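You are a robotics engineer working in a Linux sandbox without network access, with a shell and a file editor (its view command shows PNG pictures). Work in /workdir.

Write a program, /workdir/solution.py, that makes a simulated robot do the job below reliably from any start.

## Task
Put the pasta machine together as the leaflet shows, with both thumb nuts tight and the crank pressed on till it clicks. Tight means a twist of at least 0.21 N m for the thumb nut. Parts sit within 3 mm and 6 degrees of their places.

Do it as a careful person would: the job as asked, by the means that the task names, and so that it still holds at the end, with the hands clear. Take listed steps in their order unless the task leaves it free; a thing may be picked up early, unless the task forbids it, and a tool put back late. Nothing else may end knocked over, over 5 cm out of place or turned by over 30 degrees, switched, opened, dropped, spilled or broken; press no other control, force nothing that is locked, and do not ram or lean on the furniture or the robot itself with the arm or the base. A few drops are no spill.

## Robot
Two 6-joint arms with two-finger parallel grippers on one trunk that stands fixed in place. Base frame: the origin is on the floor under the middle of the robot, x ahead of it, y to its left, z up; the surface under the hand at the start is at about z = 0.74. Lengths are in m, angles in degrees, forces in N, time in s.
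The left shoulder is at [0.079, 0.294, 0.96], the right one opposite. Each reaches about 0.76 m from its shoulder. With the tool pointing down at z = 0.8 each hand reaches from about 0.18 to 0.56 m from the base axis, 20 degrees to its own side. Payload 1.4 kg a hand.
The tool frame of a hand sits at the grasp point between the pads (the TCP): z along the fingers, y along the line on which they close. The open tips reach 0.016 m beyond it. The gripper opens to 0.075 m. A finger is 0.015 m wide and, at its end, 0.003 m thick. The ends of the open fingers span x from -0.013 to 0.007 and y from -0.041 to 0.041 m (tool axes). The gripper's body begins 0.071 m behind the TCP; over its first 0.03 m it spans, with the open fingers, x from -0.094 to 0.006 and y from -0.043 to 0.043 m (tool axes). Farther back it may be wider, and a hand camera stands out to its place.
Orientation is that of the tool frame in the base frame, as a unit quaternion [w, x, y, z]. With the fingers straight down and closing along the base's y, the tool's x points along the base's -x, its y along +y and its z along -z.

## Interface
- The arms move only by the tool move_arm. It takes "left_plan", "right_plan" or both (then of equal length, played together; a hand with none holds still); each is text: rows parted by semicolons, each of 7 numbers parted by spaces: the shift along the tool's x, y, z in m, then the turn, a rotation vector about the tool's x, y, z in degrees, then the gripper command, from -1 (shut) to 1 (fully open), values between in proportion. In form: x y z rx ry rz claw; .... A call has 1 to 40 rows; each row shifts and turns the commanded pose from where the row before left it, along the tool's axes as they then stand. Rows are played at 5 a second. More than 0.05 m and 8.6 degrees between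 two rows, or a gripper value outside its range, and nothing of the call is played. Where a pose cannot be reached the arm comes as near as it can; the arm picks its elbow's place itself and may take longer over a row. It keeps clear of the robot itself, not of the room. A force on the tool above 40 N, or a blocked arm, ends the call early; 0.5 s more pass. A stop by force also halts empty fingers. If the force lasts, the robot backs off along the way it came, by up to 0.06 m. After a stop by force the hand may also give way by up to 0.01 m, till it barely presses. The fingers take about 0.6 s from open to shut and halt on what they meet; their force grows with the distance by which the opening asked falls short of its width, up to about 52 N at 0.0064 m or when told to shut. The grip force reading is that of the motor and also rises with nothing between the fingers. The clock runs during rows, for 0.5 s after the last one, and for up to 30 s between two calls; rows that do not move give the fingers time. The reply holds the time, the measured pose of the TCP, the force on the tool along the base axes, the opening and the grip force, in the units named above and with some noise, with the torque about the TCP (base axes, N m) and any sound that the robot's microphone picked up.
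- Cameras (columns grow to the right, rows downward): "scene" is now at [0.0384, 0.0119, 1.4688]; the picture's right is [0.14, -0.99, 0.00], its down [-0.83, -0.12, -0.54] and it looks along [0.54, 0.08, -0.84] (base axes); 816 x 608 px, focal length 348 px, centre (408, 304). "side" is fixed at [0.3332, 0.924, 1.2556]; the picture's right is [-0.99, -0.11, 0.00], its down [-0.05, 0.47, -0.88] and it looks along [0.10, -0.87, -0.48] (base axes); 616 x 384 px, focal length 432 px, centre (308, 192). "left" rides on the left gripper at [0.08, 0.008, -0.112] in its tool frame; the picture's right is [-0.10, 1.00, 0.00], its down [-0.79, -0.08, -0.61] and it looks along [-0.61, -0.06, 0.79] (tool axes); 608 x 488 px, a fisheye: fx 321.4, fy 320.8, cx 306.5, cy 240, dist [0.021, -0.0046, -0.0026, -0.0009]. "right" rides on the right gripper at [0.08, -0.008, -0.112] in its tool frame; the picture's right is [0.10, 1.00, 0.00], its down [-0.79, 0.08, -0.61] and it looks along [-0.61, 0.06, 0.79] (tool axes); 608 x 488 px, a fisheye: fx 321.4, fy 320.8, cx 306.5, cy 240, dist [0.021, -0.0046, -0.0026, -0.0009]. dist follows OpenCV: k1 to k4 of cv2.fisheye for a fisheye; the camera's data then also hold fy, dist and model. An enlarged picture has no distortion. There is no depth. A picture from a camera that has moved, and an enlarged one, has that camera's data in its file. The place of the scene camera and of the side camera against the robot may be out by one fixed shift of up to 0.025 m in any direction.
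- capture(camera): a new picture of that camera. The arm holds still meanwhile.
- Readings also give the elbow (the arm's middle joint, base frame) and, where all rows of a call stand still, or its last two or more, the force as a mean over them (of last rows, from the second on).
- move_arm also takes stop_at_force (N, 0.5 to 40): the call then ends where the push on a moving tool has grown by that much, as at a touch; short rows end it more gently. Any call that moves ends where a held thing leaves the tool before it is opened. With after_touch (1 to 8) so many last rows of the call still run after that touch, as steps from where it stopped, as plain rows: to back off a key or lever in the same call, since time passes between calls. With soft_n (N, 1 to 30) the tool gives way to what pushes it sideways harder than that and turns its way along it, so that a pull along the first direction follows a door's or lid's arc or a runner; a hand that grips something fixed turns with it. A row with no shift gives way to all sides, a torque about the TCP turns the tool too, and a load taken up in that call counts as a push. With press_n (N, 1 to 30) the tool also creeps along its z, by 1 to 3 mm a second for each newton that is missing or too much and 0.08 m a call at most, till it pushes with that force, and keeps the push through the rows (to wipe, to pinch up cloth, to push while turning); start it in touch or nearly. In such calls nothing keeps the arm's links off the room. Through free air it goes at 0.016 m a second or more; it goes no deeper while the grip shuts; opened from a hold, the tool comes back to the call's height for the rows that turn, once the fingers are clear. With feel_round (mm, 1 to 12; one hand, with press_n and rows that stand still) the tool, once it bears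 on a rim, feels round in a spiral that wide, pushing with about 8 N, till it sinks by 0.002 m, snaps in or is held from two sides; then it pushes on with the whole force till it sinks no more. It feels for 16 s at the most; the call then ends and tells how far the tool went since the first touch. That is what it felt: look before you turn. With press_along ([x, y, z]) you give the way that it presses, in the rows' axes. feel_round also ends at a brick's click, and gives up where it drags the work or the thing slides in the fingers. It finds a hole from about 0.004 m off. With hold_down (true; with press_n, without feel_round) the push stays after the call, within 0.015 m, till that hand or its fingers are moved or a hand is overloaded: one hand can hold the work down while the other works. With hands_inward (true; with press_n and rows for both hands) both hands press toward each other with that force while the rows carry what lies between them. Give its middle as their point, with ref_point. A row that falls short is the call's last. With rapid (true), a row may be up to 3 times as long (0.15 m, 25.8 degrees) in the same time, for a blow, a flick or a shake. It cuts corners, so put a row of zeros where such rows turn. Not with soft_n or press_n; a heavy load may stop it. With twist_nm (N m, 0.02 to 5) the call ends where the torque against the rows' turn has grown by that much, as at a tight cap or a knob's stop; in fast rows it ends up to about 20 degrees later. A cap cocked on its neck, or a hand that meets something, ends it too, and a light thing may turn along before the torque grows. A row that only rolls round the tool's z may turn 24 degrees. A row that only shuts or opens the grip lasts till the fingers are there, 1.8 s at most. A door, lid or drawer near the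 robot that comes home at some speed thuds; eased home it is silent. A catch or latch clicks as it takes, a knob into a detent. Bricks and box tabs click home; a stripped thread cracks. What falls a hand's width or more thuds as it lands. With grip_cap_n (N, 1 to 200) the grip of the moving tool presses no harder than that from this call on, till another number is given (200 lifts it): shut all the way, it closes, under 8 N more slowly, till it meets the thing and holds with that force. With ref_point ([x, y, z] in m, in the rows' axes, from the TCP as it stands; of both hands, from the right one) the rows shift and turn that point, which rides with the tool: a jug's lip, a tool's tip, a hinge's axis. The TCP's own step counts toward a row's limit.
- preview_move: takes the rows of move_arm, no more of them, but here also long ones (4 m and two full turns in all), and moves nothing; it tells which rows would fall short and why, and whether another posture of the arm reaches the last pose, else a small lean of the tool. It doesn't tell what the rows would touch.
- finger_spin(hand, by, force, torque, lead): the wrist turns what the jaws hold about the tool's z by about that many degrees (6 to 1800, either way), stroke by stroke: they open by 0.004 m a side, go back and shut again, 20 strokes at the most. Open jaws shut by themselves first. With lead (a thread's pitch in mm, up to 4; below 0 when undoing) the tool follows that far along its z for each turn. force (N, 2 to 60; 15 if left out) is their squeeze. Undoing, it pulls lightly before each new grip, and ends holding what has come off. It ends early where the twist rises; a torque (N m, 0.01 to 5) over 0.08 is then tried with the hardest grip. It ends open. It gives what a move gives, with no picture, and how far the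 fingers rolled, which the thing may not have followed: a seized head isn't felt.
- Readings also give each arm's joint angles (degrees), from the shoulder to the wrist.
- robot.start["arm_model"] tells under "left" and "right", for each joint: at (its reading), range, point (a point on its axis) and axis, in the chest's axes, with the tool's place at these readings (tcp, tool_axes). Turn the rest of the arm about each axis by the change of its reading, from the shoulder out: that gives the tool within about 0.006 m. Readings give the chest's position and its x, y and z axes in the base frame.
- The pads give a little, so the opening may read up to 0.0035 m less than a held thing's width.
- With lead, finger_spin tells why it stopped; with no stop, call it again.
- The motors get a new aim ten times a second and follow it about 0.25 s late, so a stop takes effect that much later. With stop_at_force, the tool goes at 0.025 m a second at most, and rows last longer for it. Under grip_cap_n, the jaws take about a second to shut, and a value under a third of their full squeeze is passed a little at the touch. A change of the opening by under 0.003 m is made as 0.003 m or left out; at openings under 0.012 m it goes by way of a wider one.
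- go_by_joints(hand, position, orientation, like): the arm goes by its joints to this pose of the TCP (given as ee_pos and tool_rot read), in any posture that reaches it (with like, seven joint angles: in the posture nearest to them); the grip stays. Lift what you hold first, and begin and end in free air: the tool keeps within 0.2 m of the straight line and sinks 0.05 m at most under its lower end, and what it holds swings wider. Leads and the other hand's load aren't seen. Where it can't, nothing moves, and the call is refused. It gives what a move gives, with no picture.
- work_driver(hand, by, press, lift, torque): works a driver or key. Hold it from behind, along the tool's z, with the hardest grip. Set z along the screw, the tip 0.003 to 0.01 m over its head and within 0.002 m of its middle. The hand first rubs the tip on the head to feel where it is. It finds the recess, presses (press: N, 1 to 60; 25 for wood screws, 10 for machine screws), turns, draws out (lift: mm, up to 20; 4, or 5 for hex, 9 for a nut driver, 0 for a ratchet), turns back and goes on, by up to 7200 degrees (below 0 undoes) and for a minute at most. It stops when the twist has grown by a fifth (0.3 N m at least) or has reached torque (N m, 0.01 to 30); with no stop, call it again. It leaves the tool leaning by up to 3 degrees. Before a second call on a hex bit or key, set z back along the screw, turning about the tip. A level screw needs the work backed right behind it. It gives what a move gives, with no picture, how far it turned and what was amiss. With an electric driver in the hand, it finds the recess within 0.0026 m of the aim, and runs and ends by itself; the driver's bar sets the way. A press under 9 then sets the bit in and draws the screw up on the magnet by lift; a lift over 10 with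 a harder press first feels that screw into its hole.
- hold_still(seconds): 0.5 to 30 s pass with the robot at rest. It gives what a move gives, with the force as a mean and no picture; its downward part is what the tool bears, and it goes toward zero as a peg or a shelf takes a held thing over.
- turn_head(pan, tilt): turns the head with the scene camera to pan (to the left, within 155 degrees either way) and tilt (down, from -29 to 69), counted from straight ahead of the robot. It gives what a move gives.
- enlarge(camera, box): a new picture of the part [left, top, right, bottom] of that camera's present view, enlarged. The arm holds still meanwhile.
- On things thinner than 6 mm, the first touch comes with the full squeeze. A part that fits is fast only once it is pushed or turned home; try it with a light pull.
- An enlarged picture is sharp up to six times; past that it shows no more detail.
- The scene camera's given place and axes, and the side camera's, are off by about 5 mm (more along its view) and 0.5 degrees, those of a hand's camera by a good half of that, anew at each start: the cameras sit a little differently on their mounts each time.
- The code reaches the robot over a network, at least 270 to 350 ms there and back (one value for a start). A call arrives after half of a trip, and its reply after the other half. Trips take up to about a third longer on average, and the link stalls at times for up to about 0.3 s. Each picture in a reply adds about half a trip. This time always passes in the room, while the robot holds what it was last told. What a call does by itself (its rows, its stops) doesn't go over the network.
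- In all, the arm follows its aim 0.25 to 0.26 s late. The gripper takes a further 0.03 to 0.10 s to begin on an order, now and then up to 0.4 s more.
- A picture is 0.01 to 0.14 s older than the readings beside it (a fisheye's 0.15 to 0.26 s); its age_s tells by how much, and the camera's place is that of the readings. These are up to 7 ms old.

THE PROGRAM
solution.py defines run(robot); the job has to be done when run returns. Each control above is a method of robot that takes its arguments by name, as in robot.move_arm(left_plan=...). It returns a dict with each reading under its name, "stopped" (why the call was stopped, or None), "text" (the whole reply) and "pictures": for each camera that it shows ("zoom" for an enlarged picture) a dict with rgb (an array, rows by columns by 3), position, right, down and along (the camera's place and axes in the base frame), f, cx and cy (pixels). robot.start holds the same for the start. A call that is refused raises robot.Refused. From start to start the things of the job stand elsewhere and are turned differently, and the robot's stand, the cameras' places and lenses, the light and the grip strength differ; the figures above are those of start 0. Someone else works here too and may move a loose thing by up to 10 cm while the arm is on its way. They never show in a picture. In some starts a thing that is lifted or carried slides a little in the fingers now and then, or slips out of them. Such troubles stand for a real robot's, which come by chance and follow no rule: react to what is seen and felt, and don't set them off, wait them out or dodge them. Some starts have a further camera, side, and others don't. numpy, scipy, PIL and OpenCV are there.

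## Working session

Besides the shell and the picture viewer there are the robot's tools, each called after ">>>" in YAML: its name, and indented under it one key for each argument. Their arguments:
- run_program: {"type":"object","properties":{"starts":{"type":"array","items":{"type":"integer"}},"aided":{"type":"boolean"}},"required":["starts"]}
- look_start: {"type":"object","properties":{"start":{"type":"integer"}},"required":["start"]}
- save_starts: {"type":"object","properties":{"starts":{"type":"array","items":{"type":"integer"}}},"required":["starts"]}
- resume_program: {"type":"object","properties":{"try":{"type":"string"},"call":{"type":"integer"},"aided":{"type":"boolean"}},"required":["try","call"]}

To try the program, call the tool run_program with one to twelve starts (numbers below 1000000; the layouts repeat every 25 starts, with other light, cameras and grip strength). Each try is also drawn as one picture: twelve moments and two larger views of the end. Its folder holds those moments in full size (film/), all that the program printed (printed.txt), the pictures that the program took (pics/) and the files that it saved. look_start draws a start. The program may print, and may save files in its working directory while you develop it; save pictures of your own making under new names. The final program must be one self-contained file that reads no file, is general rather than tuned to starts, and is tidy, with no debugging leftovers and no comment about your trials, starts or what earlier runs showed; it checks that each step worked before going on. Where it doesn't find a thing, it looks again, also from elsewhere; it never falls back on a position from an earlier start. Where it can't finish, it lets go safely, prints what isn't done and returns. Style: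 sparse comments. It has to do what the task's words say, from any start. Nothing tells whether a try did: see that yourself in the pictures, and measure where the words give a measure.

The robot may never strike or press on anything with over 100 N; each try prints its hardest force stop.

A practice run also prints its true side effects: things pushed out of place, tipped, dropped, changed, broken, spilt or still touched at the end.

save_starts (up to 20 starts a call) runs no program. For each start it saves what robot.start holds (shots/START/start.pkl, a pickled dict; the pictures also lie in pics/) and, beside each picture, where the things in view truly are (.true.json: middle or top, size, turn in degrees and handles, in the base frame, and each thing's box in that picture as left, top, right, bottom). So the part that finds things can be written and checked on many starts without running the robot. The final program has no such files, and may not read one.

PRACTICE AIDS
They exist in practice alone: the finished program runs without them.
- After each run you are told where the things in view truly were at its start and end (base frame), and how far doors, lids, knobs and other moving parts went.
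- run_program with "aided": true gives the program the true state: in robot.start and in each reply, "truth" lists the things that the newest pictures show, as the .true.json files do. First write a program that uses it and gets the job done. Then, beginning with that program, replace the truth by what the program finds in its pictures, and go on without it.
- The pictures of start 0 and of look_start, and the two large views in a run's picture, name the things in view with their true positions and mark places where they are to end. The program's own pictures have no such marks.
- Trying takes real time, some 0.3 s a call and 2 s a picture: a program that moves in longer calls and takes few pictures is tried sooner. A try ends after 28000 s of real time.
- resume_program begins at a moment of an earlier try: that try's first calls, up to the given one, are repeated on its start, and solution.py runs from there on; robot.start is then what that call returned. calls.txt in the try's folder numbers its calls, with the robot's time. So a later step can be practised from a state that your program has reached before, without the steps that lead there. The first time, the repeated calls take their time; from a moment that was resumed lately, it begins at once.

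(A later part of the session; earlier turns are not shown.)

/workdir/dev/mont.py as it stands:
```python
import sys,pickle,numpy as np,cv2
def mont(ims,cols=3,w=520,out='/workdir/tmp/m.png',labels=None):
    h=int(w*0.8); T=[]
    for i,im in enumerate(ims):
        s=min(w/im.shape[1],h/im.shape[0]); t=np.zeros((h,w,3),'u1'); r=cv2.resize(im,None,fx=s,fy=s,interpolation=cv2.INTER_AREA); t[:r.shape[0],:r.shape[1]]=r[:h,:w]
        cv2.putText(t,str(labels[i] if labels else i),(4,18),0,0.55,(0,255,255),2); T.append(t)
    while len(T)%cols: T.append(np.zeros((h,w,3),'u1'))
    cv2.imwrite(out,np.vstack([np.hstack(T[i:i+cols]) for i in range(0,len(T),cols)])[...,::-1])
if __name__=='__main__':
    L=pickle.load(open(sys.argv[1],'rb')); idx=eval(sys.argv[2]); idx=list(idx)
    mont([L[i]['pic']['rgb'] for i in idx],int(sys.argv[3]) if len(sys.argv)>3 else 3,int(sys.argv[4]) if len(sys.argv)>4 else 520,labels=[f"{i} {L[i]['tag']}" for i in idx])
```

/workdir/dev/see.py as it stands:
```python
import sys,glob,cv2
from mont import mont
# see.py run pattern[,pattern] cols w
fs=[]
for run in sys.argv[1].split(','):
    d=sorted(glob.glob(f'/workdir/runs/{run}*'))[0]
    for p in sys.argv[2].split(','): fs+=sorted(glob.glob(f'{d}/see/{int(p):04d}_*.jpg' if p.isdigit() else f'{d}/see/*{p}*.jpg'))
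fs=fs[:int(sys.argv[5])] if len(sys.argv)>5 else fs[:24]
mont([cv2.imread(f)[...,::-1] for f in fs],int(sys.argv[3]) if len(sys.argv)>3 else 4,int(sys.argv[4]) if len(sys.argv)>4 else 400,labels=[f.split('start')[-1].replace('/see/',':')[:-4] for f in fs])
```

>>> run_program:
  starts: [78,79,82,88,91,93,94,98]

```text
start 78: the program ran to its end; ended at 1776 s after 957 calls; force stops 0; side effects: none; picture: runs/041_start78/film.png
truly, at the start (base frame, m): pasta machine frame middle [0.422, 0.182, 0.823], turned 171.0 degrees; drive roller middle [0.361, 0.494, 0.769], turned 6.0 degrees; smooth roller middle [0.422, 0.506, 0.769], turned 6.0 degrees; grooved roller middle [0.484, 0.513, 0.769], turned 6.0 degrees; grooved roller middle [0.546, 0.519, 0.769], turned 6.0 degrees; gear middle [0.273, 0.597, 0.764], turned 6.0 degrees; gear middle [0.278, 0.545, 0.764], turned 6.0 degrees; gear middle [0.283, 0.493, 0.764], turned 6.0 degrees; gear middle [0.288, 0.442, 0.764], turned 6.0 degrees; bearing block middle [0.285, -0.011, 0.763], turned -48.0 degrees; bearing block middle [0.421, -0.127, 0.763], turned -135.0 degrees; bearing block middle [0.283, -0.148, 0.763], turned 13.0 degrees; bearing block middle [0.207, -0.117, 0.751], turned 80.0 degrees; keeper bar middle [0.525, -0.038, 0.756], turned 117.0 degrees; keeper bar middle [0.505, -0.104, 0.756], turned -90.0 degrees; feed table middle [0.363, -0.025, 0.759], turned -117.0 degrees
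truly, at the end (base frame, m): pasta machine frame middle [0.351, 0.177, 0.823], turned -102.0 degrees; drive roller middle [0.364, 0.153, 0.82], turned 168.0 degrees; smooth roller middle [0.365, 0.159, 0.851], turned -12.0 degrees; grooved roller middle [0.295, 0.173, 0.82], turned -12.0 degrees; grooved roller middle [0.295, 0.173, 0.851], turned -12.0 degrees; gear middle [0.382, 0.237, 0.85], turned -12.0 degrees; gear middle [0.311, 0.251, 0.85], turned -12.0 degrees; gear middle [0.382, 0.237, 0.82], turned 168.0 degrees; gear middle [0.313, 0.256, 0.82], turned -12.0 degrees; bearing block middle [0.309, 0.239, 0.872], turned -103.0 degrees; bearing block middle [0.352, 0.094, 0.872], turned -102.0 degrees; bearing block middle [0.281, 0.11, 0.872], turned 78.0 degrees; bearing block middle [0.379, 0.224, 0.872], turned -102.0 degrees; keeper bar middle [0.316, 0.102, 0.889], turned 78.0 degrees; keeper bar middle [0.345, 0.231, 0.889], turned -102.0 degrees; feed table middle [0.424, 0.147, 0.829], turned -102.0 degrees
Setback: no way to fit the guard.

start 79: the program ran to its end; ended at 1766 s after 961 calls; force stops 0; side effects: none; picture: runs/041_start79/film.png
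truly, at the start (base frame, m): pasta machine frame middle [0.378, 0.432, 0.823], turned -112.0 degrees; drive roller middle [0.055, 0.59, 0.769], turned 45.0 degrees; smooth roller middle [0.094, 0.639, 0.769], turned 45.0 degrees; grooved roller middle [0.138, 0.683, 0.769], turned 45.0 degrees; grooved roller middle [0.182, 0.727, 0.769], turned 45.0 degrees; gear middle [-0.079, 0.614, 0.764], turned 45.0 degrees; gear middle [-0.042, 0.577, 0.764], turned 45.0 degrees; gear middle [-0.005, 0.541, 0.764], turned 45.0 degrees; gear middle [0.031, 0.504, 0.764], turned 45.0 degrees; bearing block middle [0.449, 0.156, 0.763], turned 173.0 degrees; bearing block middle [0.408, 0.104, 0.763], turned -118.0 degrees; bearing block middle [0.632, 0.263, 0.763], turned -99.0 degrees; bearing block middle [0.402, 0.197, 0.763], turned -13.0 degrees; keeper bar middle [0.529, 0.324, 0.756], turned -45.0 degrees; keeper bar middle [0.577, 0.276, 0.756], turned -45.0 degrees; feed table middle [0.468, 0.214, 0.763], turned -45.0 degrees
truly, at the end (base frame, m): pasta machine frame middle [0.378, 0.432, 0.823], turned -112.0 degrees; drive roller middle [0.387, 0.406, 0.82], turned 158.0 degrees; smooth roller middle [0.389, 0.412, 0.851], turned -22.0 degrees; grooved roller middle [0.323, 0.439, 0.851], turned -22.0 degrees; grooved roller middle [0.322, 0.438, 0.82], turned -22.0 degrees; gear middle [0.419, 0.486, 0.82], turned 158.0 degrees; gear middle [0.352, 0.512, 0.82], turned 158.0 degrees; gear middle [0.352, 0.512, 0.85], turned -22.0 degrees; gear middle [0.419, 0.485, 0.85], turned -22.0 degrees; bearing block middle [0.297, 0.377, 0.872], turned -112.0 degrees; bearing block middle [0.347, 0.5, 0.872], turned -112.0 degrees; bearing block middle [0.414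, 0.473, 0.872], turned -112.0 degrees; bearing block middle [0.364, 0.35, 0.872], turned 68.0 degrees; keeper bar middle [0.381, 0.486, 0.889], turned -112.0 degrees; keeper bar middle [0.332, 0.363, 0.889], turned -111.0 degrees; feed table middle [0.445, 0.389, 0.829], turned 68.0 degrees
Setback: the left arm was stopped: stopped in row 1 (left hand): the held thing left the tool; the commanded pose is now the measured one.
Setback: the crank has slipped out of the hand.

start 82: the program ran to its end; ended at 1699 s after 914 calls; force stops 0; side effects: none; picture: runs/041_start82/film.png
truly, at the start (base frame, m): pasta machine frame middle [0.426, -0.08, 0.823], turned -165.0 degrees; drive roller middle [0.407, 0.239, 0.769], turned 2.0 degrees; smooth roller middle [0.469, 0.247, 0.769], turned 2.0 degrees; grooved roller middle [0.531, 0.249, 0.769], turned 2.0 degrees; grooved roller middle [0.593, 0.252, 0.769], turned 2.0 degrees; gear middle [0.325, 0.348, 0.764], turned 2.0 degrees; gear middle [0.327, 0.296, 0.764], turned 2.0 degrees; gear middle [0.329, 0.244, 0.764], turned 2.0 degrees; gear middle [0.331, 0.192, 0.764], turned 2.0 degrees; bearing block middle [0.631, -0.249, 0.754], turned 85.0 degrees; bearing block middle [0.368, -0.338, 0.763], turned 164.0 degrees; bearing block middle [0.492, -0.242, 0.754], turned 38.0 degrees; bearing block middle [0.532, -0.484, 0.763], turned 167.0 degrees; keeper bar middle [0.551, -0.294, 0.756], turned -5.0 degrees; keeper bar middle [0.569, -0.387, 0.756], turned -90.0 degrees; feed table middle [0.451, -0.373, 0.763], turned -77.0 degrees
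truly, at the end (base frame, m): pasta machine frame middle [0.397, -0.041, 0.823], turned -104.0 degrees; drive roller middle [0.409, -0.065, 0.82], turned 166.0 degrees; smooth roller middle [0.41, -0.059, 0.851], turned -14.0 degrees; grooved roller middle [0.34, -0.043, 0.82], turned -14.0 degrees; grooved roller middle [0.34, -0.043, 0.851], turned -14.0 degrees; gear middle [0.429, 0.018, 0.85], turned -14.0 degrees; gear middle [0.359, 0.035, 0.85], turned -14.0 degrees; gear middle [0.43, 0.018, 0.82], turned 166.0 degrees; gear middle [0.36, 0.034, 0.82], turned 166.0 degrees; bearing block middle [0.426, 0.004, 0.872], turned 76.0 degrees; bearing block middle [0.324, -0.106, 0.872], turned -104.0 degrees; bearing block middle [0.394, -0.124, 0.872], turned 76.0 degrees; bearing block middle [0.356, 0.022, 0.872], turned -104.0 degrees; keeper bar middle [0.359, -0.116, 0.889], turned -104.0 degrees; keeper bar middle [0.391, 0.013, 0.889], turned -104.0 degrees; feed table middle [0.468, -0.075, 0.829], turned 75.0 degrees
Setback: no way to fit the guard.

start 88: the program ran to its end; ended at 1684 s after 678 calls; force stops 0; side effects: none; picture: runs/041_start88/film.png
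truly, at the start (base frame, m): pasta machine frame middle [0.336, -0.005, 0.823], turned 24.0 degrees; drive roller middle [0.328, 0.349, 0.769], turned 3.0 degrees; smooth roller middle [0.389, 0.358, 0.769], turned 3.0 degrees; grooved roller middle [0.451, 0.361, 0.769], turned 3.0 degrees; grooved roller middle [0.513, 0.364, 0.769], turned 3.0 degrees; gear middle [0.245, 0.457, 0.764], turned 3.0 degrees; gear middle [0.247, 0.405, 0.764], turned 3.0 degrees; gear middle [0.249, 0.353, 0.764], turned 3.0 degrees; gear middle [0.252, 0.301, 0.764], turned 3.0 degrees; bearing block middle [0.413, -0.376, 0.763], turned 115.0 degrees; bearing block middle [0.171, -0.336, 0.75], turned 175.0 degrees; bearing block middle [0.239, -0.293, 0.763], turned -91.0 degrees; bearing block middle [0.321, -0.308, 0.763], turned -36.0 degrees; keeper bar middle [0.5, -0.167, 0.753], turned -90.0 degrees; keeper bar middle [0.471, -0.299, 0.756], turned 72.0 degrees; feed table middle [0.325, -0.22, 0.763], turned -126.0 degrees
truly, at the end (base frame, m): pasta machine frame middle [0.328, 0.003, 0.823], turned -101.0 degrees; drive roller middle [0.341, -0.022, 0.82], turned -11.0 degrees; smooth roller middle [0.342, -0.016, 0.851], turned 169.0 degrees; grooved roller middle [0.272, -0.001, 0.851], turned -11.0 degrees; grooved roller middle [0.272, -0.001, 0.82], turned -11.0 degrees; gear middle [0.358, 0.063, 0.82], turned 169.0 degrees; gear middle [0.358, 0.063, 0.85], turned 169.0 degrees; gear middle [0.287, 0.077, 0.85], turned 169.0 degrees; gear middle [0.288, 0.077, 0.82], turned 169.0 degrees; bearing block middle [0.285, 0.064, 0.872], turned 79.0 degrees; bearing block middle [0.168, -0.344, 0.75], turned 178.0 degrees; bearing block middle [0.33, -0.08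, 0.872], turned -102.0 degrees; bearing block middle [0.259, -0.065, 0.872], turned 79.0 degrees; keeper bar middle [0.5, -0.168, 0.753], turned -90.0 degrees; keeper bar middle [0.472, -0.299, 0.756], turned 73.0 degrees; feed table middle [0.326, -0.222, 0.763], turned -125.0 degrees
Setback: the left arm was stopped: left hand out of reach, approached as far as the arm can.
Setback: no room for the right arm.
Setback: the block is not where it was seen.
Setback: no way to fit the back gear side block.
Setback: no way to fit the back gear side block.
Setback: no way to fit the back gear side block.
Setback: no way to fit the back gear side block.
Setback: no way to fit the back gear side block.
Setback: no way to fit the back gear side block.
Setback: no way to fit the back gear side block.
Setback: no way to fit the back gear side block.
Setback: no way to fit the back gear side block.

start 91: the program ran to its end; ended at 1924 s after 972 calls; force stops 0; side effects: none; picture: runs/041_start91/film.png
truly, at the start (base frame, m): pasta machine frame middle [0.412, 0.187, 0.823], turned 43.0 degrees; drive roller middle [0.377, 0.491, 0.769], turned -3.0 degrees; smooth roller middle [0.439, 0.494, 0.769], turned -3.0 degrees; grooved roller middle [0.501, 0.49, 0.769], turned -3.0 degrees; grooved roller middle [0.563, 0.486, 0.769], turned -3.0 degrees; gear middle [0.305, 0.607, 0.764], turned -3.0 degrees; gear middle [0.302, 0.555, 0.764], turned -3.0 degrees; gear middle [0.299, 0.503, 0.764], turned -3.0 degrees; gear middle [0.296, 0.451, 0.764], turned -3.0 degrees; bearing block middle [0.277, 0.016, 0.751], turned 3.0 degrees; bearing block middle [0.421, 0.002, 0.754], turned -24.0 degrees; bearing block middle [0.442, -0.142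, 0.763], turned -89.0 degrees; bearing block middle [0.459, -0.258, 0.763], turned 17.0 degrees; keeper bar middle [0.508, -0.029, 0.756], turned -112.0 degrees; keeper bar middle [0.547, -0.138, 0.756], turned 65.0 degrees; feed table middle [0.382, -0.08, 0.763], turned -90.0 degrees
truly, at the end (base frame, m): pasta machine frame middle [0.358, 0.189, 0.823], turned -100.0 degrees; drive roller middle [0.372, 0.166, 0.82], turned 170.0 degrees; smooth roller middle [0.372, 0.172, 0.851], turned -10.0 degrees; grooved roller middle [0.302, 0.184, 0.82], turned -10.0 degrees; grooved roller middle [0.301, 0.184, 0.851], turned -10.0 degrees; gear middle [0.386, 0.25, 0.85], turned -10.0 degrees; gear middle [0.315, 0.262, 0.85], turned -10.0 degrees; gear middle [0.387, 0.25, 0.82], turned 170.0 degrees; gear middle [0.316, 0.262, 0.82], turned -10.0 degrees; bearing block middle [0.385, 0.237, 0.872], turned -100.0 degrees; bearing block middle [0.313, 0.25, 0.872], turned -100.0 degrees; bearing block middle [0.29, 0.119, 0.872], turned -100.0 degrees; bearing block middle [0.36, 0.106, 0.872], turned 80.0 degrees; keeper bar middle [0.349, 0.244, 0.889], turned -100.0 degrees; keeper bar middle [0.325, 0.112, 0.889], turned 80.0 degrees; feed table middle [0.431, 0.161, 0.829], turned -100.0 degrees
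Setback: the gear is not where it was seen.

start 93: the program ran to its end; ended at 2167 s after 1133 calls; force stops 0; side effects: none; picture: runs/041_start93/film.png
truly, at the start (base frame, m): pasta machine frame middle [0.527, 0.161, 0.823], turned 179.0 degrees; drive roller middle [0.421, 0.433, 0.769], turned 5.0 degrees; smooth roller middle [0.482, 0.445, 0.769], turned 5.0 degrees; grooved roller middle [0.544, 0.45, 0.769], turned 5.0 degrees; grooved roller middle [0.606, 0.455, 0.769], turned 5.0 degrees; gear middle [0.334, 0.538, 0.764], turned 5.0 degrees; gear middle [0.338, 0.486, 0.764], turned 5.0 degrees; gear middle [0.343, 0.434, 0.764], turned 5.0 degrees; gear middle [0.347, 0.382, 0.764], turned 5.0 degrees; bearing block middle [0.352, -0.068, 0.763], turned 16.0 degrees; bearing block middle [0.383, -0.208, 0.763], turned -159.0 degrees; bearing block middle [0.441, -0.047, 0.754], turned -126.0 degrees; bearing block middle [0.253, -0.318, 0.75], turned 171.0 degrees; keeper bar middle [0.549, -0.054, 0.755], turned -114.0 degrees; keeper bar middle [0.592, -0.212, 0.756], turned 80.0 degrees; feed table middle [0.398, -0.139, 0.761], turned 176.0 degrees
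truly, at the end (base frame, m): pasta machine frame middle [0.385, 0.132, 0.823], turned -100.0 degrees; drive roller middle [0.399, 0.108, 0.82], turned -10.0 degrees; smooth roller middle [0.4, 0.114, 0.851], turned 170.0 degrees; grooved roller middle [0.329, 0.125, 0.82], turned -10.0 degrees; grooved roller middle [0.329, 0.127, 0.851], turned -10.0 degrees; gear middle [0.342, 0.204, 0.85], turned -10.0 degrees; gear middle [0.414, 0.193, 0.82], turned -10.0 degrees; gear middle [0.343, 0.204, 0.82], turned -10.0 degrees; gear middle [0.413, 0.193, 0.85], turned -10.0 degrees; bearing block middle [0.341, 0.191, 0.872], turned -100.0 degrees; bearing block middle [0.389, 0.049, 0.872], turned -100.0 degrees; bearing block middle [0.411, 0.178, 0.872], turned 80.0 degrees; bearing block middle [0.318, 0.061, 0.872], turned -100.0 degrees; keeper bar middle [0.377, 0.184, 0.889], turned -100.0 degrees; keeper bar middle [0.352, 0.055, 0.889], turned 80.0 degrees; feed table middle [0.459, 0.104, 0.829], turned 81.0 degrees
Setback: the nut lies otherwise than planned for.
Setback: the nut lies otherwise than planned for.
Setback: out of the left arm's reach.
Setback: the left arm was stopped: stopped in row 1 (left hand): the held thing left the tool; the commanded pose is now the measured one.
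Setback: the guard has slipped out of the hand.
Setback: the crank lies otherwise than planned for.

start 94: the program ran to its end; ended at 3343 s after 1167 calls; force stops 0; side effects: none; picture: runs/041_start94/film.png
truly, at the start (base frame, m): pasta machine frame middle [0.558, 0.144, 0.823], turned 174.0 degrees; drive roller middle [0.511, 0.435, 0.769], turned 2.0 degrees; smooth roller middle [0.573, 0.444, 0.769], turned 2.0 degrees; grooved roller middle [0.635, 0.446, 0.769], turned 2.0 degrees; grooved roller middle [0.696, 0.448, 0.769], turned 2.0 degrees; gear middle [0.429, 0.543, 0.764], turned 2.0 degrees; gear middle [0.431, 0.491, 0.764], turned 2.0 degrees; gear middle [0.433, 0.439, 0.764], turned 2.0 degrees; gear middle [0.435, 0.387, 0.764], turned 2.0 degrees; bearing block middle [0.438, -0.193, 0.763], turned -39.0 degrees; bearing block middle [0.456, -0.044, 0.754], turned 147.0 degrees; bearing block middle [0.52, -0.098, 0.763], turned -21.0 degrees; bearing block middle [0.472, -0.292, 0.763], turned 11.0 degrees; keeper bar middle [0.702, -0.077, 0.754], turned -149.0 degrees; keeper bar middle [0.679, -0.195, 0.756], turned -90.0 degrees; feed table middle [0.551, -0.192, 0.762], turned 154.0 degrees
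truly, at the end (base frame, m): pasta machine frame middle [0.477, 0.127, 0.823], turned -94.0 degrees; drive roller middle [0.493, 0.104, 0.82], turned -4.0 degrees; smooth roller middle [0.493, 0.11, 0.851], turned -4.0 degrees; grooved roller middle [0.421, 0.115, 0.82], turned 176.0 degrees; grooved roller middle [0.422, 0.115, 0.851], turned 176.0 degrees; gear middle [0.498, 0.192, 0.85], turned -5.0 degrees; gear middle [0.499, 0.19, 0.82], turned -4.0 degrees; gear middle [0.427, 0.195, 0.85], turned 176.0 degrees; gear middle [0.426, 0.195, 0.82], turned -4.0 degrees; bearing block middle [0.489, 0.046, 0.872], turned -94.0 degrees; bearing block middle [0.498, 0.177, 0.872], turned 86.0 degrees; bearing block middle [0.425, 0.182, 0.872], turned -93.0 degrees; bearing block middle [0.417, 0.05, 0.872], turned 86.0 degrees; keeper bar middle [0.495, -0.069, 0.753], turned -92.0 degrees; keeper bar middle [0.452, 0.048, 0.889], turned -94.0 degrees; feed table middle [0.551, -0.192, 0.762], turned 154.0 degrees
Setback: the block lies otherwise than planned for.
Setback: no way to fit the gear side keeper.
Setback: the left arm was stopped: stopped in row 1 (left hand): the held thing left the tool; the commanded pose is now the measured one.
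Setback: the keeper has slipped out of the hand.
Setback: the keeper lies otherwise than planned for.
Setback: the keeper is not where it was seen.
Setback: the keeper is not where it was seen.
Setback: no way to fit the gear side keeper.
Setback: no way to fit the gear side keeper.
Setback: the keeper is not where it was seen.
Setback: the keeper is not where it was seen.
Setback: the keeper lies otherwise than planned for.
Setback: the keeper is not where it was seen.

start 98: the program ran to its end; ended at 2030 s after 1075 calls; force stops 0; side effects: none; picture: runs/041_start98/film.png
truly, at the start (base frame, m): pasta machine frame middle [0.36, 0.008, 0.823], turned 2.0 degrees; drive roller middle [0.356, 0.278, 0.769], turned 0.0 degrees; smooth roller middle [0.418, 0.285, 0.769], turned 0.0 degrees; grooved roller middle [0.48, 0.285, 0.769], turned 0.0 degrees; grooved roller middle [0.542, 0.285, 0.769], turned 0.0 degrees; gear middle [0.278, 0.39, 0.764], turned 0.0 degrees; gear middle [0.278, 0.338, 0.764], turned 0.0 degrees; gear middle [0.278, 0.286, 0.764], turned 0.0 degrees; gear middle [0.278, 0.234, 0.764], turned 0.0 degrees; bearing block middle [0.211, -0.372, 0.751], turned -87.0 degrees; bearing block middle [0.239, -0.274, 0.763], turned 154.0 degrees; bearing block middle [0.328, -0.195, 0.754], turned 91.0 degrees; bearing block middle [0.326, -0.38, 0.763], turned -164.0 degrees; keeper bar middle [0.528, -0.279, 0.756], turned -76.0 degrees; keeper bar middle [0.502, -0.332, 0.756], turned -86.0 degrees; feed table middle [0.381, -0.336, 0.762], turned -87.0 degrees
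truly, at the end (base frame, m): pasta machine frame middle [0.368, -0.027, 0.823], turned -100.0 degrees; drive roller middle [0.381, -0.051, 0.82], turned -10.0 degrees; smooth roller middle [0.382, -0.045, 0.851], turned 170.0 degrees; grooved roller middle [0.311, -0.033, 0.82], turned -10.0 degrees; grooved roller middle [0.311, -0.033, 0.851], turned -10.0 degrees; gear middle [0.326, 0.046, 0.82], turned 170.0 degrees; gear middle [0.325, 0.046, 0.85], turned 170.0 degrees; gear middle [0.396, 0.034, 0.85], turned -10.0 degrees; gear middle [0.396, 0.033, 0.82], turned -10.0 degrees; bearing block middle [0.394, 0.02, 0.872], turned 80.0 degrees; bearing block middle [0.299, -0.097, 0.872], turned -100.0 degrees; bearing block middle [0.323, 0.033, 0.872], turned 80.0 degrees; bearing block middle [0.37, -0.11, 0.872], turned -100.0 degrees; keeper bar middle [0.335, -0.104, 0.889], turned -100.0 degrees; keeper bar middle [0.358, 0.027, 0.889], turned -100.0 degrees; feed table middle [0.441, -0.056, 0.829], turned 80.0 degrees
Setback: the gear is not where it was seen.
Setback: the right arm was stopped: stopped in row 4 (right hand): the held thing left the tool; the commanded pose is now the measured one.
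Setback: the keeper has slipped out of the hand.
Setback: the guard does not come to rest.
Setback: the guard does not come to rest.
```

```bash
cd /workdir; for d in runs/041_*; do echo "$(basename $d) $(grep -a UNDONE $d/log.txt | cut -c1-150) snap=$(grep -ac 'heard=.*snap' $d/raw.txt) thud=$(grep -ac 'heard=.*thud' $d/raw.txt) $(grep -a 'tightened [0-9]' $d/log.txt | tr '\n' ';')"; done
```

```text
041_start78 957 UNDONE () snap=1 thud=0 628 tightened 2190.00 45.00 0.49;771 tightened 2197.50 52.50 0.56;
041_start79 961 UNDONE () snap=1 thud=0 609 tightened 2182.50 37.50 0.53;758 tightened 2205.00 60.00 0.54;
041_start82 914 UNDONE () snap=1 thud=0 578 tightened 2190.00 45.00 0.46;717 tightened 2190.00 45.00 0.59;
041_start88 678 UNDONE (back gear side block gear side keeper crank side keeper gear side nut crank side nut feed table guard crank) snap=0 thud=0 
041_start91 972 UNDONE () snap=1 thud=0 663 tightened 2205.00 60.00 0.56;801 tightened 2212.50 52.50 0.66;
041_start93 1133 UNDONE () snap=1 thud=0 668 tightened 2182.50 37.50 0.52;848 tightened 2182.50 37.50 0.49;
041_start94 1167 UNDONE (gear side keeper gear side nut crank side nut feed table guard crank) snap=0 thud=0 
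041_start98 1075 UNDONE () snap=1 thud=0 642 tightened 2197.50 52.50 0.65;787 tightened 2190.00 45.00 0.60;
```

```bash
cd /workdir; ls runs/041_start78/film | head -30; cat > /tmp/a.py <<'E'
from lib import *
ims=[]
for n in (78,79,82,91,93,98):
    f=sorted(glob.glob(f'/workdir/runs/041_start{n}/film.png'))[0]; im=cv2.imread(f); print(im.shape)
    h=im.shape[0]; ims.append(im)
cv2.imwrite('/workdir/tmp/m.png',ims[0])
E
./py /tmp/a.py
```

```text
00_0s.png
01_73s.png
02_113s.png
03_184s.png
04_285s.png
05_450s.png
06_625s.png
07_867s.png
08_1071s.png
09_1329s.png
10_1558s.png
11_1776s.png
(1000, 1280, 3)
(1000, 1280, 3)
(1000, 1280, 3)
(1000, 1280, 3)
(1000, 1280, 3)
(1000, 1280, 3)
```

View /workdir/tmp/m.png

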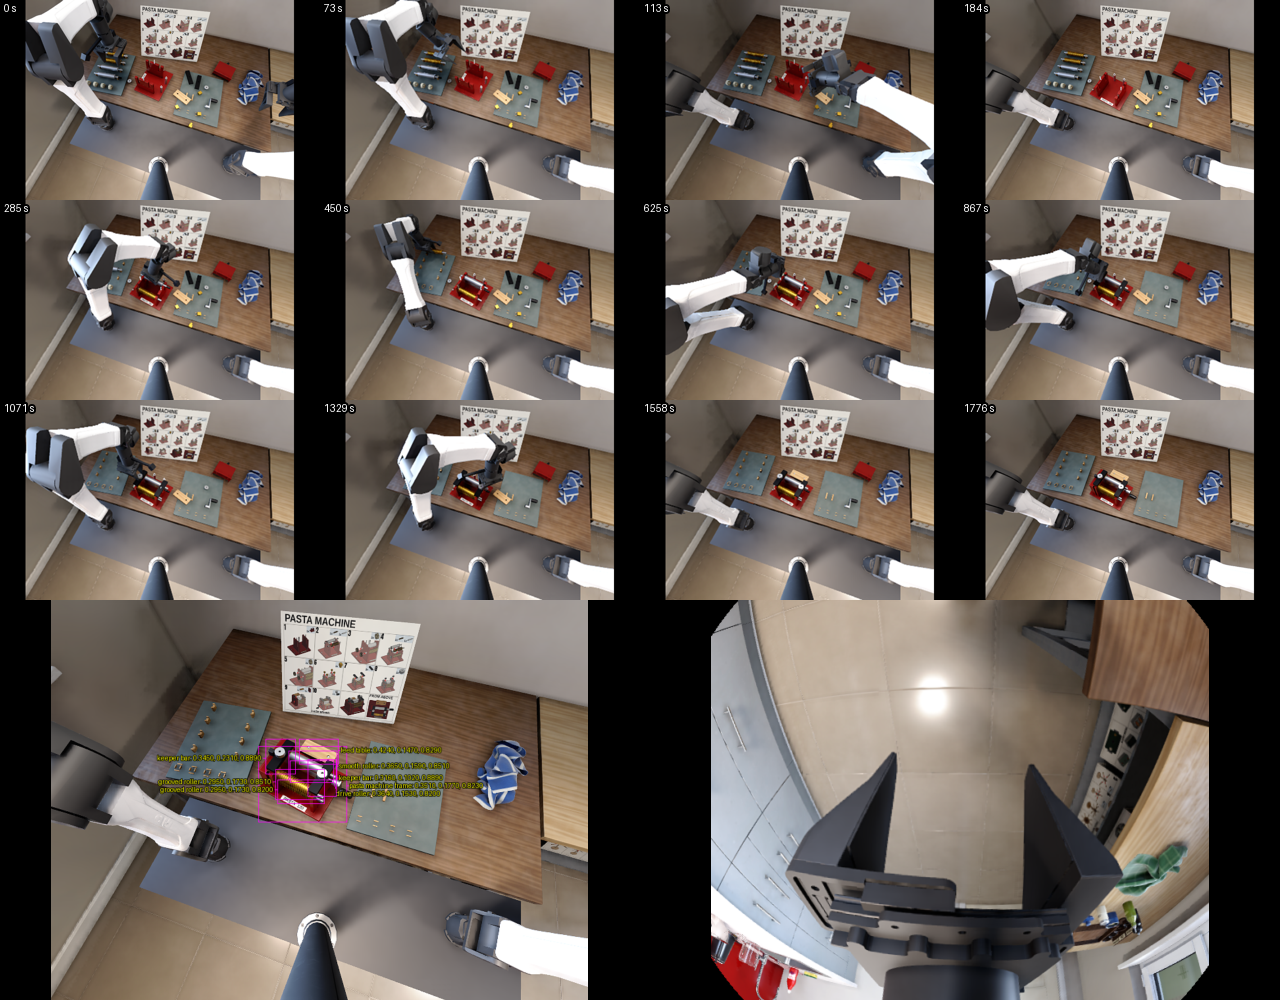

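```bash
cd /workdir; grep -av " way \| turn " runs/041_start88/log.txt | awk '$1>=395' | cut -c1-170 | head -70
```

```text
395 at grip [-0.12 0.67 -0.10] [-0.20 0.37 -0.18 -0.04 0.01 -0.06]
396 gripped 21.30 22.00 [-0.06 0.71 0.23]
397 lifted 21.30 [-0.20 -0.12 0.17 -0.08 -0.00 0.14] [0.20 1.00 -1.40]
398 SEE held block 0.86 [0.87 0.45 0.92] [0.24 -0.29 0.07] 1.00 1
398 MARK taken t=748 real=1074 cpu=159
398 shortfall 0
400 SEE held block 0.79 [0.04 0.02 -0.21] [0.07 -0.01 -0.24] 1.00 0.50
400 SEE aim 0.43 [0.62 -1.87 0.16] [0.04 0.09 -0.15]
404 hover 20.75 [-0.18 0.39 0.00] [-0.08 0.02 -0.19 0.14 -0.13 0.05]
405 SEE held block 0.77 [0.06 -0.05 0.03] [0.28 0.16 0.13] 1.00 0.50
405 SEE aim 0.43 [0.15 0.49 0.09] [0.01 0.04 -0.12]
405 MARK hover t=756 real=1086 cpu=160
406 peck 0 8.00 -> 9.61 [-0.00 0.00 0.00] [0.74 0.65 0.00] [-0.04 -0.24 -0.28]
407 peck 0 -5.00 -> -0.54 [-0.00 0.00 0.00] [0.70 0.53 0.00] [-0.01 -0.16 -0.38]
408 shove -0.81 [0.48 -0.58 0.00]
409 SEE held block 0.69 [0.06 -0.09 -0.12] [-0.10 0.06 -0.08] 1.00 0.50
409 SEE aim 0.33 [-1.09 0.14 -0.09] [0.07 0.06 -0.28]
409 home? -0.66 [0.43 0.61 0.00]
413 SEE seated back crank side block 0.73 [1.57 0.59 1.44] [-0.46 -0.21 -0.24] 1.00
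413 MARK back crank side block t=768 real=1101 cpu=161
413 plan front gear side block [0.42 -0.38 0.76] 1.84 (1 141) False
416 SEE spot block 0.69 0.69 [-5.17 -1.83 -2.92] 1.57
418 at grip [-0.69 -0.50 -0.45] [-0.06 0.24 -0.09 -0.32 -0.09 -0.00]
419 gripped 18.70 19.00 [-0.60 -0.35 -0.14]
420 lifted 18.70 [-0.10 -0.19 -0.05 -0.17 0.08 -0.02] [0.60 0.70 -1.40]
421 SEE held block 0.74 [-0.72 0.52 1.69] [-0.19 -0.27 -0.19] 1.00 1
421 MARK taken t=780 real=1113 cpu=162
421 shortfall 0
425 SEE held block 0.63 [-0.07 -0.06 0.17] [0.03 0.24 0.03] 1.00 0.50
425 SEE aim 0.53 [3.54 0.12 0.57] [0.35 -0.00 0.34]
429 hover 20.19 [-0.90 -0.34 0.00] [0.10 -0.17 0.24 -0.24 0.06 -0.04]
430 SEE held block 0.59 [-0.07 0.01 0.06] [0.42 -0.03 0.01] 1.00 0.50
430 SEE aim 0.51 [-0.76 0.31 0.08] [0.03 -0.01 0.03]
430 MARK hover t=793 real=1128 cpu=164
431 peck 0 8.00 -> 5.67 [-0.00 0.00 0.00] [0.14 -1.15 0.00] [0.00 0.03 0.01]
432 peck 0 -5.00 -> 0.37 [-0.00 0.00 0.00] [0.03 -0.77 0.00] [0.15 0.18 0.01]
433 shove 0.10 [0.26 -1.29 0.00]
434 SEE held block 0.61 [-0.02 0.08 -0.02] [-0.11 0.19 -0.11] 0.73 0.14
434 SEE aim 0.58 [-0.45 0.11 -0.56] [-0.16 -0.00 0.02]
434 home? 0.69 [0.20 -0.81 0.00]
438 SEE seated front gear side block 0.64 [0.04 -0.50 0.48] [-0.85 -0.92 0.11] 0.81
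438 MARK front gear side block t=804 real=1145 cpu=165
440 SEE hunt block [0.53 -0.44 0.75] (0.20 0.19)
441 SEE spot block 0.08803 0.40 [14.77 -12.54 -0.15] 5.68
442 SEE spot block 0.16 0.29 [-0.27 0.07 0.11] 1.00
444 SEE hunt block [0.26 -0.31 0.76] (0.38 0.32)
445 SEE spot block 0.34 0.36 [-0.01 0.40 -1.13] 1.29
446 SEE spot block 0.12 0.37 [-0.10 0.19 -0.02] 1.49
449 SEE hunt block [0.26 0.39 0.76] (0.24 0.23)
450 SEE spot block 0.23 0.30 [-3.17 -0.63 1.92] 8.75
451 SEE spot block 0.17 0.22 [0.49 1.09 -1.65] 2.36
453 SEE hunt block [0.28 0.20 0.75] (0.25 0.24)
454 SEE spot block 0.22 0.29 [-0.25 0.11 -0.73] 1.66
455 SEE spot block 0.25 0.29 [2.99 -0.88 -0.75] 1.28
458 SEE hunt block [0.27 -0.16 0.75] (0.25)
459 SEE spot block 0.02578 0.31 [2.04 1.83 0.01] 1.66
462 SEE hunt block [0.50 0.34 0.76] (0.21)
463 SEE spot block 0 0 [-32.53 -22.67 -0.35] 3.33
466 SEE hunt block [0.28 -0.46 0.75] (0.32 0.23)
467 SEE spot block 0.21 0.47 [-9.03 -17.22 -0.22] 5.75
468 SEE spot block 0.20 0.29 [-0.89 -0.57 -0.07] 4.76
470 SEE hunt block [0.51 -0.24 0.75] (0.29 0.22)
471 SEE spot block 0.36 0.45 [19.32 0.99 0.65] 10.10
472 SEE spot block 0.21 0.31 [-0.67 -0.46 -0.10] 2.59
475 SEE hunt block [0.48 0.52 0.75] (0.23 0.22)
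476 SEE spot block 0.18 0.22 [-0.37 1.01 0.74] 4.31
477 SEE spot block 0.21 0.18 [0.98 9.05 3.15] 83.65
479 SEE hunt block [0.26 0.52 0.75] (0.34 0.31)
480 SEE spot block 0.33 0.45 [-0.04 0.02 0.08] 1.01
481 SEE spot block 0.29 0.37 [-1.07 -1.02 3.48] 4.44
```

```bash
cd /workdir; grep -av " way \| turn " runs/041_start88/log.txt | awk '$1>=482' | cut -c1-170 | grep -av "SEE spot block 0\.[012]\|SEE spot block 0 " | head -50; cd dev; rm -f ../tmp/m.png; python3 see.py 041_start88 "*0440_*,*0444_*,*0445_*,*0466_*,*0470_*,*0471_*" 3 520
```

```text
483 SEE hunt block [0.55 0.20 0.75] (0.24 0.21)
488 SEE hunt block [0.53 -0.08 0.75] (0.26 0.24)
493 SETBACK the left arm was stopped: left hand out of reach, approached as far as the arm can
503 SURVEY [335.71 1.74] -101.35 guar0.60 feed0.96 keep0.72 keep0.66 cran0.31 nut0.66 nut0.55
505 SEE hunt block [0.53 -0.44 0.75] (0.25 0.20)
509 SEE hunt block [0.26 -0.31 0.76] (0.68)
510 SEE spot block 0.64 0.66 [0.19 -0.12 0.04] 0.86
516 raked None [-0.21 0.67 -0.60] [9.24 -3.83 0.00] [27.42 -6.63 -11.09] [-1.90 1.80 3.60]
520 SEE spot block 0.63 0.63 [-30.03 7.97 -1.00] 1.78
520 SETBACK no room for the right arm
530 SURVEY [335.71 1.74] -101.36 guar0.59 feed0.96 keep0.72 keep0.66 bloc0.63 cran0.31 nut0.66 nut0.55
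536 raked None [0.15 0.08 -1.90] [11.48 -27.72 0.00] [16.51 -34.41 -7.44] [-5.20 3.30 2.80]
540 SETBACK the block is not where it was seen
550 SURVEY [335.72 1.73] -101.35 guar0.60 feed0.96 keep0.72 keep0.66 cran0.32 nut0.65 nut0.54
552 SEE hunt block [0.53 -0.44 0.75] (0.23 0.21)
557 SEE hunt block [0.26 -0.31 0.76] (0.43 0.27)
558 SEE spot block 0.35 0.43 [-0.28 0.98 0.47] 2.11
559 SEE spot block 0.38 0.35 [-13.57 -10.61 -9.69] 111.25
561 SEE hunt block [0.26 0.39 0.76] (0.32 0.29)
563 SEE spot block 0.31 0.43 [30.06 -16.31 1.67] 1.75
565 SEE hunt block [0.28 0.20 0.75] (0.28)
569 SEE hunt block [0.27 -0.16 0.75] (0.22)
573 SEE hunt block [0.50 0.34 0.76] (0.21 0.19)
578 SEE hunt block [0.28 -0.46 0.75] (0.37 0.25)
579 SEE spot block 0.36 0.51 [3.01 6.49 -3.25] 115.36
582 SEE hunt block [0.51 -0.24 0.75] (0.22 0.22)
587 SEE hunt block [0.48 0.52 0.75] ()
589 SEE hunt block [0.55 0.20 0.75] ()
591 SEE hunt block [0.26 0.54 0.75] (0.28 0.24)
596 SEE hunt block [0.53 -0.08 0.75] (0.22 0.21)
600 SEE hunt block [0.48 -0.44 0.75] ()
603 SEE hunt block [0.21 -0.04 0.75] (0.26 0.20)
605 SEE spot block 0.39 0.37 [2.32 -6.60 1.97] 31.35
615 SURVEY [335.70 1.74] -101.35 guar0.60 feed0.96 keep0.72 keep0.66 bloc0.39 cran0.32 nut0.65 nut0.55
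615 stand [17.27] 17.27 0 [0.34 0.00] -101.35
624 SURVEY [335.69 1.74] -101.36 guar0.60 feed0.96 keep0.72 keep0.66 bloc0.39 cran0.32 nut0.64 nut0.55
624 stand [17.27] 17.27 0 [0.34 0.00] -101.36
633 SURVEY [335.69 1.74] -101.36 guar0.60 feed0.96 keep0.72 keep0.66 bloc0.39 cran0.32 nut0.64 nut0.55
633 stand [17.27] 17.27 0 [0.34 0.00] -101.36
642 SURVEY [335.70 1.74] -101.35 guar0.59 feed0.96 keep0.72 keep0.66 bloc0.39 cran0.32 nut0.65 nut0.54
642 stand [17.27] 17.27 0 [0.34 0.00] -101.35
651 SURVEY [335.70 1.74] -101.35 guar0.60 feed0.96 keep0.72 keep0.67 bloc0.39 cran0.32 nut0.66 nut0.55
651 stand [17.27] 17.27 0 [0.34 0.00] -101.35
660 SURVEY [335.70 1.73] -101.36 guar0.60 feed0.96 keep0.72 keep0.67 bloc0.39 cran0.32 nut0.65 nut0.55
660 stand [17.27] 17.27 0 [0.34 0.00] -101.36
669 SURVEY [335.71 1.73] -101.36 guar0.60 feed0.96 keep0.72 keep0.67 bloc0.39 cran0.32 nut0.65 nut0.55
669 stand [17.27] 17.27 0 [0.34 0.00] -101.36
678 SURVEY [335.69 1.74] -101.36 guar0.60 feed0.96 keep0.71 keep0.66 bloc0.39 cran0.32 nut0.67 nut0.55
678 stand [17.27] 17.27 0 [0.34 0.00] -101.36
678 UNDONE (back gear side block gear side keeper crank side keeper gear side nut crank side nut feed table guard crank)
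```

View /workdir/tmp/m.png

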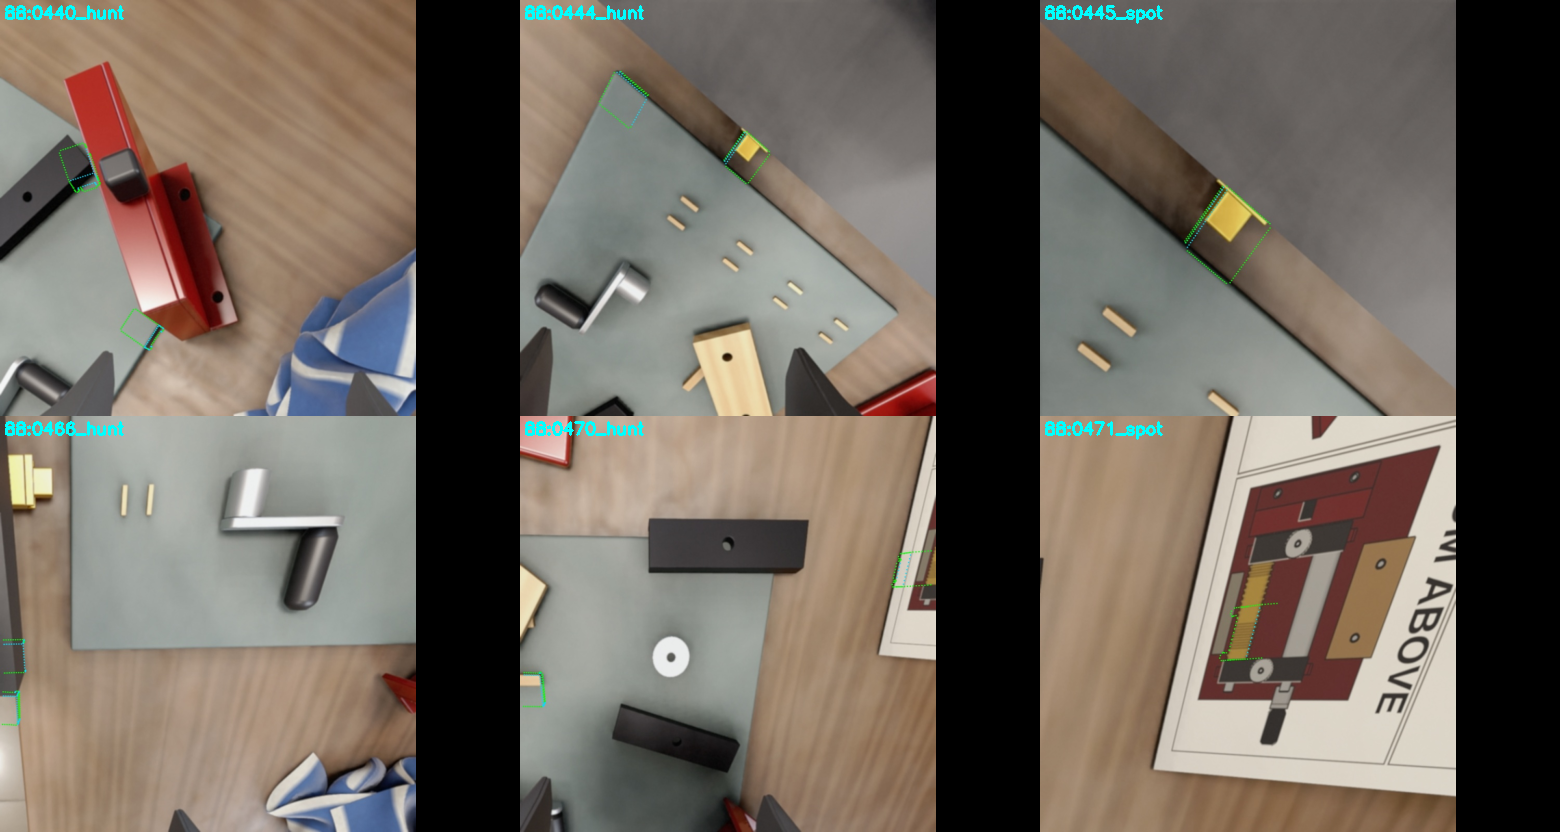

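```bash
cd /workdir; grep -a -A3 "raked" runs/041_*/log.txt | grep -a "raked\|spot\|SETB" | sed 's/runs.041_start//; s/.log.txt//' | cut -c1-150; echo; grep -av " way \| turn " runs/041_start94/log.txt | awk '$1>=425' | grep -av "SEE hunt\|SEE spot keeper 0\.[012]\|SEE spot keeper 0 " | cut -c1-150 | head -70
```

```text
82:786 raked None [0.08 -2.05 -0.24] [-14.14 14.14 0.00] [-16.78 17.30 -3.91] [6.30 -2.10 4.80]
82-790 SEE spot guard 0.45 0.62 [1.22 0.20 0.79] 0.68
82-790 SETBACK no way to fit the guard
88:516 raked None [-0.21 0.67 -0.60] [9.24 -3.83 0.00] [27.42 -6.63 -11.09] [-1.90 1.80 3.60]
88-520 SEE spot block 0.63 0.63 [-30.03 7.97 -1.00] 1.78
88-520 SETBACK no room for the right arm
88:536 raked None [0.15 0.08 -1.90] [11.48 -27.72 0.00] [16.51 -34.41 -7.44] [-5.20 3.30 2.80]
88-540 SEE spot block 0.12 0.38 [2.83 -5.91 12.42] 112.77
88-540 SETBACK the block is not where it was seen
94:254 raked None [2.76 0.99 3.25] [-30.00 0.00 0.00] [-52.50 -6.00 -35.96] [3.00 -1.00 1.20]
94-258 SEE spot grooved roller 0.43 0.48 [52.40 9.37 2.35] 1.02
94:506 raked None [1.11 1.31 -0.33] [-80.00 0.00 0.00] [-83.58 6.50 -7.60] [5.70 2.00 3.70]
94-510 SEE spot keeper 0.60 0.63 [8.06 -2.87 -0.80] 29.19
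94-510 SETBACK no way to fit the gear side keeper

425 hover 20.74 [0.57 0.24 0.00] [0.01 -0.23 0.27 -0.22 -0.19 -0.05]
426 SEE held block 0.72 [-0.10 -0.07 0.08] [0.22 -0.13 -0.04] 1.00 0.50
426 SEE aim 0.41 [-0.44 0.19 0.42] [0.25 -0.06 -0.02]
426 MARK hover t=823 real=1136 cpu=207
427 peck 0 8.00 -> 8.91 [-0.00 0.00 0.00] [1.25 -0.16 0.00] [-0.26 0.06 0.06]
428 peck 0 -5.00 -> 2.79 [-0.00 0.00 0.00] [1.74 -0.22 0.00] [-0.22 0.11 0.03]
429 shove 2.79 [1.59 -0.22 0.00]
430 peck 1 -4.21 -> 0.34 [0.46 0.42 0.00] [0.36 0.27 0.00] [-0.17 -0.34 0.22]
431 shove 0.17 [-0.59 0.12 0.00]
432 SEE held block 0.52 [0.04 -0.12 -0.02] [0.15 -0.09 -0.04] 0.71 0.13
432 SEE aim 0.44 [0.30 1.05 -0.69] [-0.17 0.02 0.07]
432 home? 0.85 [0.45 -0.22 0.00]
436 SEE seated front gear side block 0.53 [-0.08 0.03 -1.16] [0.14 -2.50 -0.17] 0.83
436 MARK front gear side block t=838 real=1159 cpu=208
436 plan back gear side block [0.52 -0.04 0.75] 7.75 (0 135) False
438 SEE spot block 0.53 0.62 [0.62 0.60 1.09] 4.25
444 at grip [1.26 1.85 1.55] [-0.16 -1.40 1.79 -0.83 -0.09 -0.43]
445 gripped 18.90 19.00 [0.40 0.65 1.57]
446 lifted 18.90 [-0.16 -0.60 0.52 -0.75 -0.06 -0.51] [6.10 -7.90 -1.50]
447 SEE held block 0.68 [-0.17 -0.52 -3.04] [0.71 1.48 -0.94] 1.00 1
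447 MARK taken t=858 real=1177 cpu=210
447 shortfall 0
450 SEE held block 0.65 [0.87 0.15 0.33] [-0.18 -0.21 0.09] 1.00 0.50
450 SEE aim 0.47 [0.68 -2.29 -0.20] [0.13 -0.18 0.14]
455 hover 21.62 [-0.54 0.69 0.00] [-0.10 0.19 0.31 -0.37 -0.16 -0.30]
456 SEE held block 0.61 [0.04 -0.23 -0.00] [0.12 0.10 -0.17] 0.74 0.15
456 SEE aim 0.49 [-0.02 0.33 -0.32] [-0.01 0.07 -0.07]
456 MARK hover t=870 real=1192 cpu=211
457 peck 0 8.00 -> 14.92 [-0.00 0.00 0.00] [-0.86 -0.18 0.00] [0.31 0.03 0.05]
458 peck 1 7.92 -> 15.34 [0.46 0.42 0.00] [1.57 0.80 0.00] [0.25 0.13 0.25]
459 shove 3.04 [0.11 -1.39 0.00]
460 peck 1 -5.00 -> 0.002122 [0.46 0.42 0.00] [0.36 -0.38 0.00] [0.02 0.63 0.33]
461 shove -0.15 [0.65 -1.01 0.00]
462 SEE held block 0.72 [-0.08 -0.10 -0.03] [-0.02 0.24 -0.02] 0.23 0.001359
462 SEE aim 0.43 [-0.39 -0.28 -0.21] [-0.04 0.07 -0.03]
462 home? 0.14 [0.44 -0.62 0.00]
466 SEE seated back gear side block 0.68 [0.17 -1.01 0.27] [-1.27 -0.44 -0.42] 0.65
466 MARK back gear side block t=884 real=1216 cpu=211
466 plan crank side keeper [0.67 -0.20 0.76] 4.35 (1 72) False
471 SEE spot keeper 0.56 0.67 [-0.42 0.73 -1.78] 0.54
475 at grip [-0.13 0.65 0.29] [-0.16 0.18 0.31 0.00 0.20 -0.10]
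476 gripped 25.90 27.00 [-0.24 0.37 0.61]
478 lifted 25.90 [-0.23 -0.35 -0.05 -0.31 0.16 -0.04] [-9.30 -2.30 -0.50]
479 SEE held keeper 0.72 [0.72 0.58 0.82] [-0.08 0.05 0.02] 1.00 1
479 MARK taken t=909 real=1237 cpu=212
479 shortfall 0
483 SEE held keeper 0.63 [-0.08 0.02 0.13] [-0.01 0.02 0.04] 1.00 0.50
483 SEE aim 0.46 [-0.25 1.68 0.37] [-0.15 -0.18 0.05]
487 hover 25.57 [0.17 0.33 0.00] [-0.19 0.14 -0.47 -0.06 0.03 -0.23]
488 SEE held keeper 0.61 [-0.04 -0.05 0.03] [0.04 0.07 0.01] 1.00 0.50
488 SEE aim 0.57 [0.18 -0.27 -0.25] [-0.22 0.05 -0.13]
488 MARK hover t=922 real=1251 cpu=213
489 peck 0 13.00 -> 11.68 [-0.00 0.00 0.00] [-0.08 -0.33 0.00] [0.00 -0.25 0.32]
490 peck 0 -5.00 -> 0.36 [-0.00 0.00 0.00] [-0.72 -0.47 0.00] [0.34 0.14 0.18]
491 shove -0.93 [-1.11 -1.87 0.00]
492 SEE held keeper 0.59 [-0.04 0.01 0.26] [-0.07 0.09 0.13] 0.97 0.44
492 SEE aim 0.44 [-2.65 0.64 -0.69] [0.17 0.13 0.16]
492 home? -0.40 [-0.65 0.86 0.00]
496 SEE seated crank side keeper 0.72 [-0.86 0.02 -0.23] [0.10 -0.08 -0.00] 0.97
496 MARK crank side keeper t=933 real=1268 cpu=214
498 SEE spot keeper 0.63 0.63 [1.55 1.03 -1.88] 4.06
506 raked None [1.11 1.31 -0.33] [-80.00 0.00 0.00] [-83.58 6.50 -7.60] [5.70 2.00 3.70]
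510 SEE spot keeper 0.60 0.63 [8.06 -2.87 -0.80] 29.19
518 SURVEY [468.91 126.45] -93.58 guar0.63 feed1.01 keep0.60 cran0.47 nut0.64 nut0.38
518 stand [81.46] 81.46 0 [0.47 0.13] -93.58
518 plan gear side keeper [0.62 -0.07 0.75] 21.62 (1 85) True
521 SEE spot keeper 0.42 0.59 [-2.11 -2.38 -0.61] 0.63
527 at grip [1.07 -0.60 0.27] [-0.12 -0.04 0.42 0.03 -0.10 -0.07]
528 gripped 26.10 27.00 [1.58 0.44 -0.98]
530 lifted 26.10 [-0.03 0.30 -0.75 0.34 -0.05 -0.17] [-3.30 -1.10 -1.40]
```

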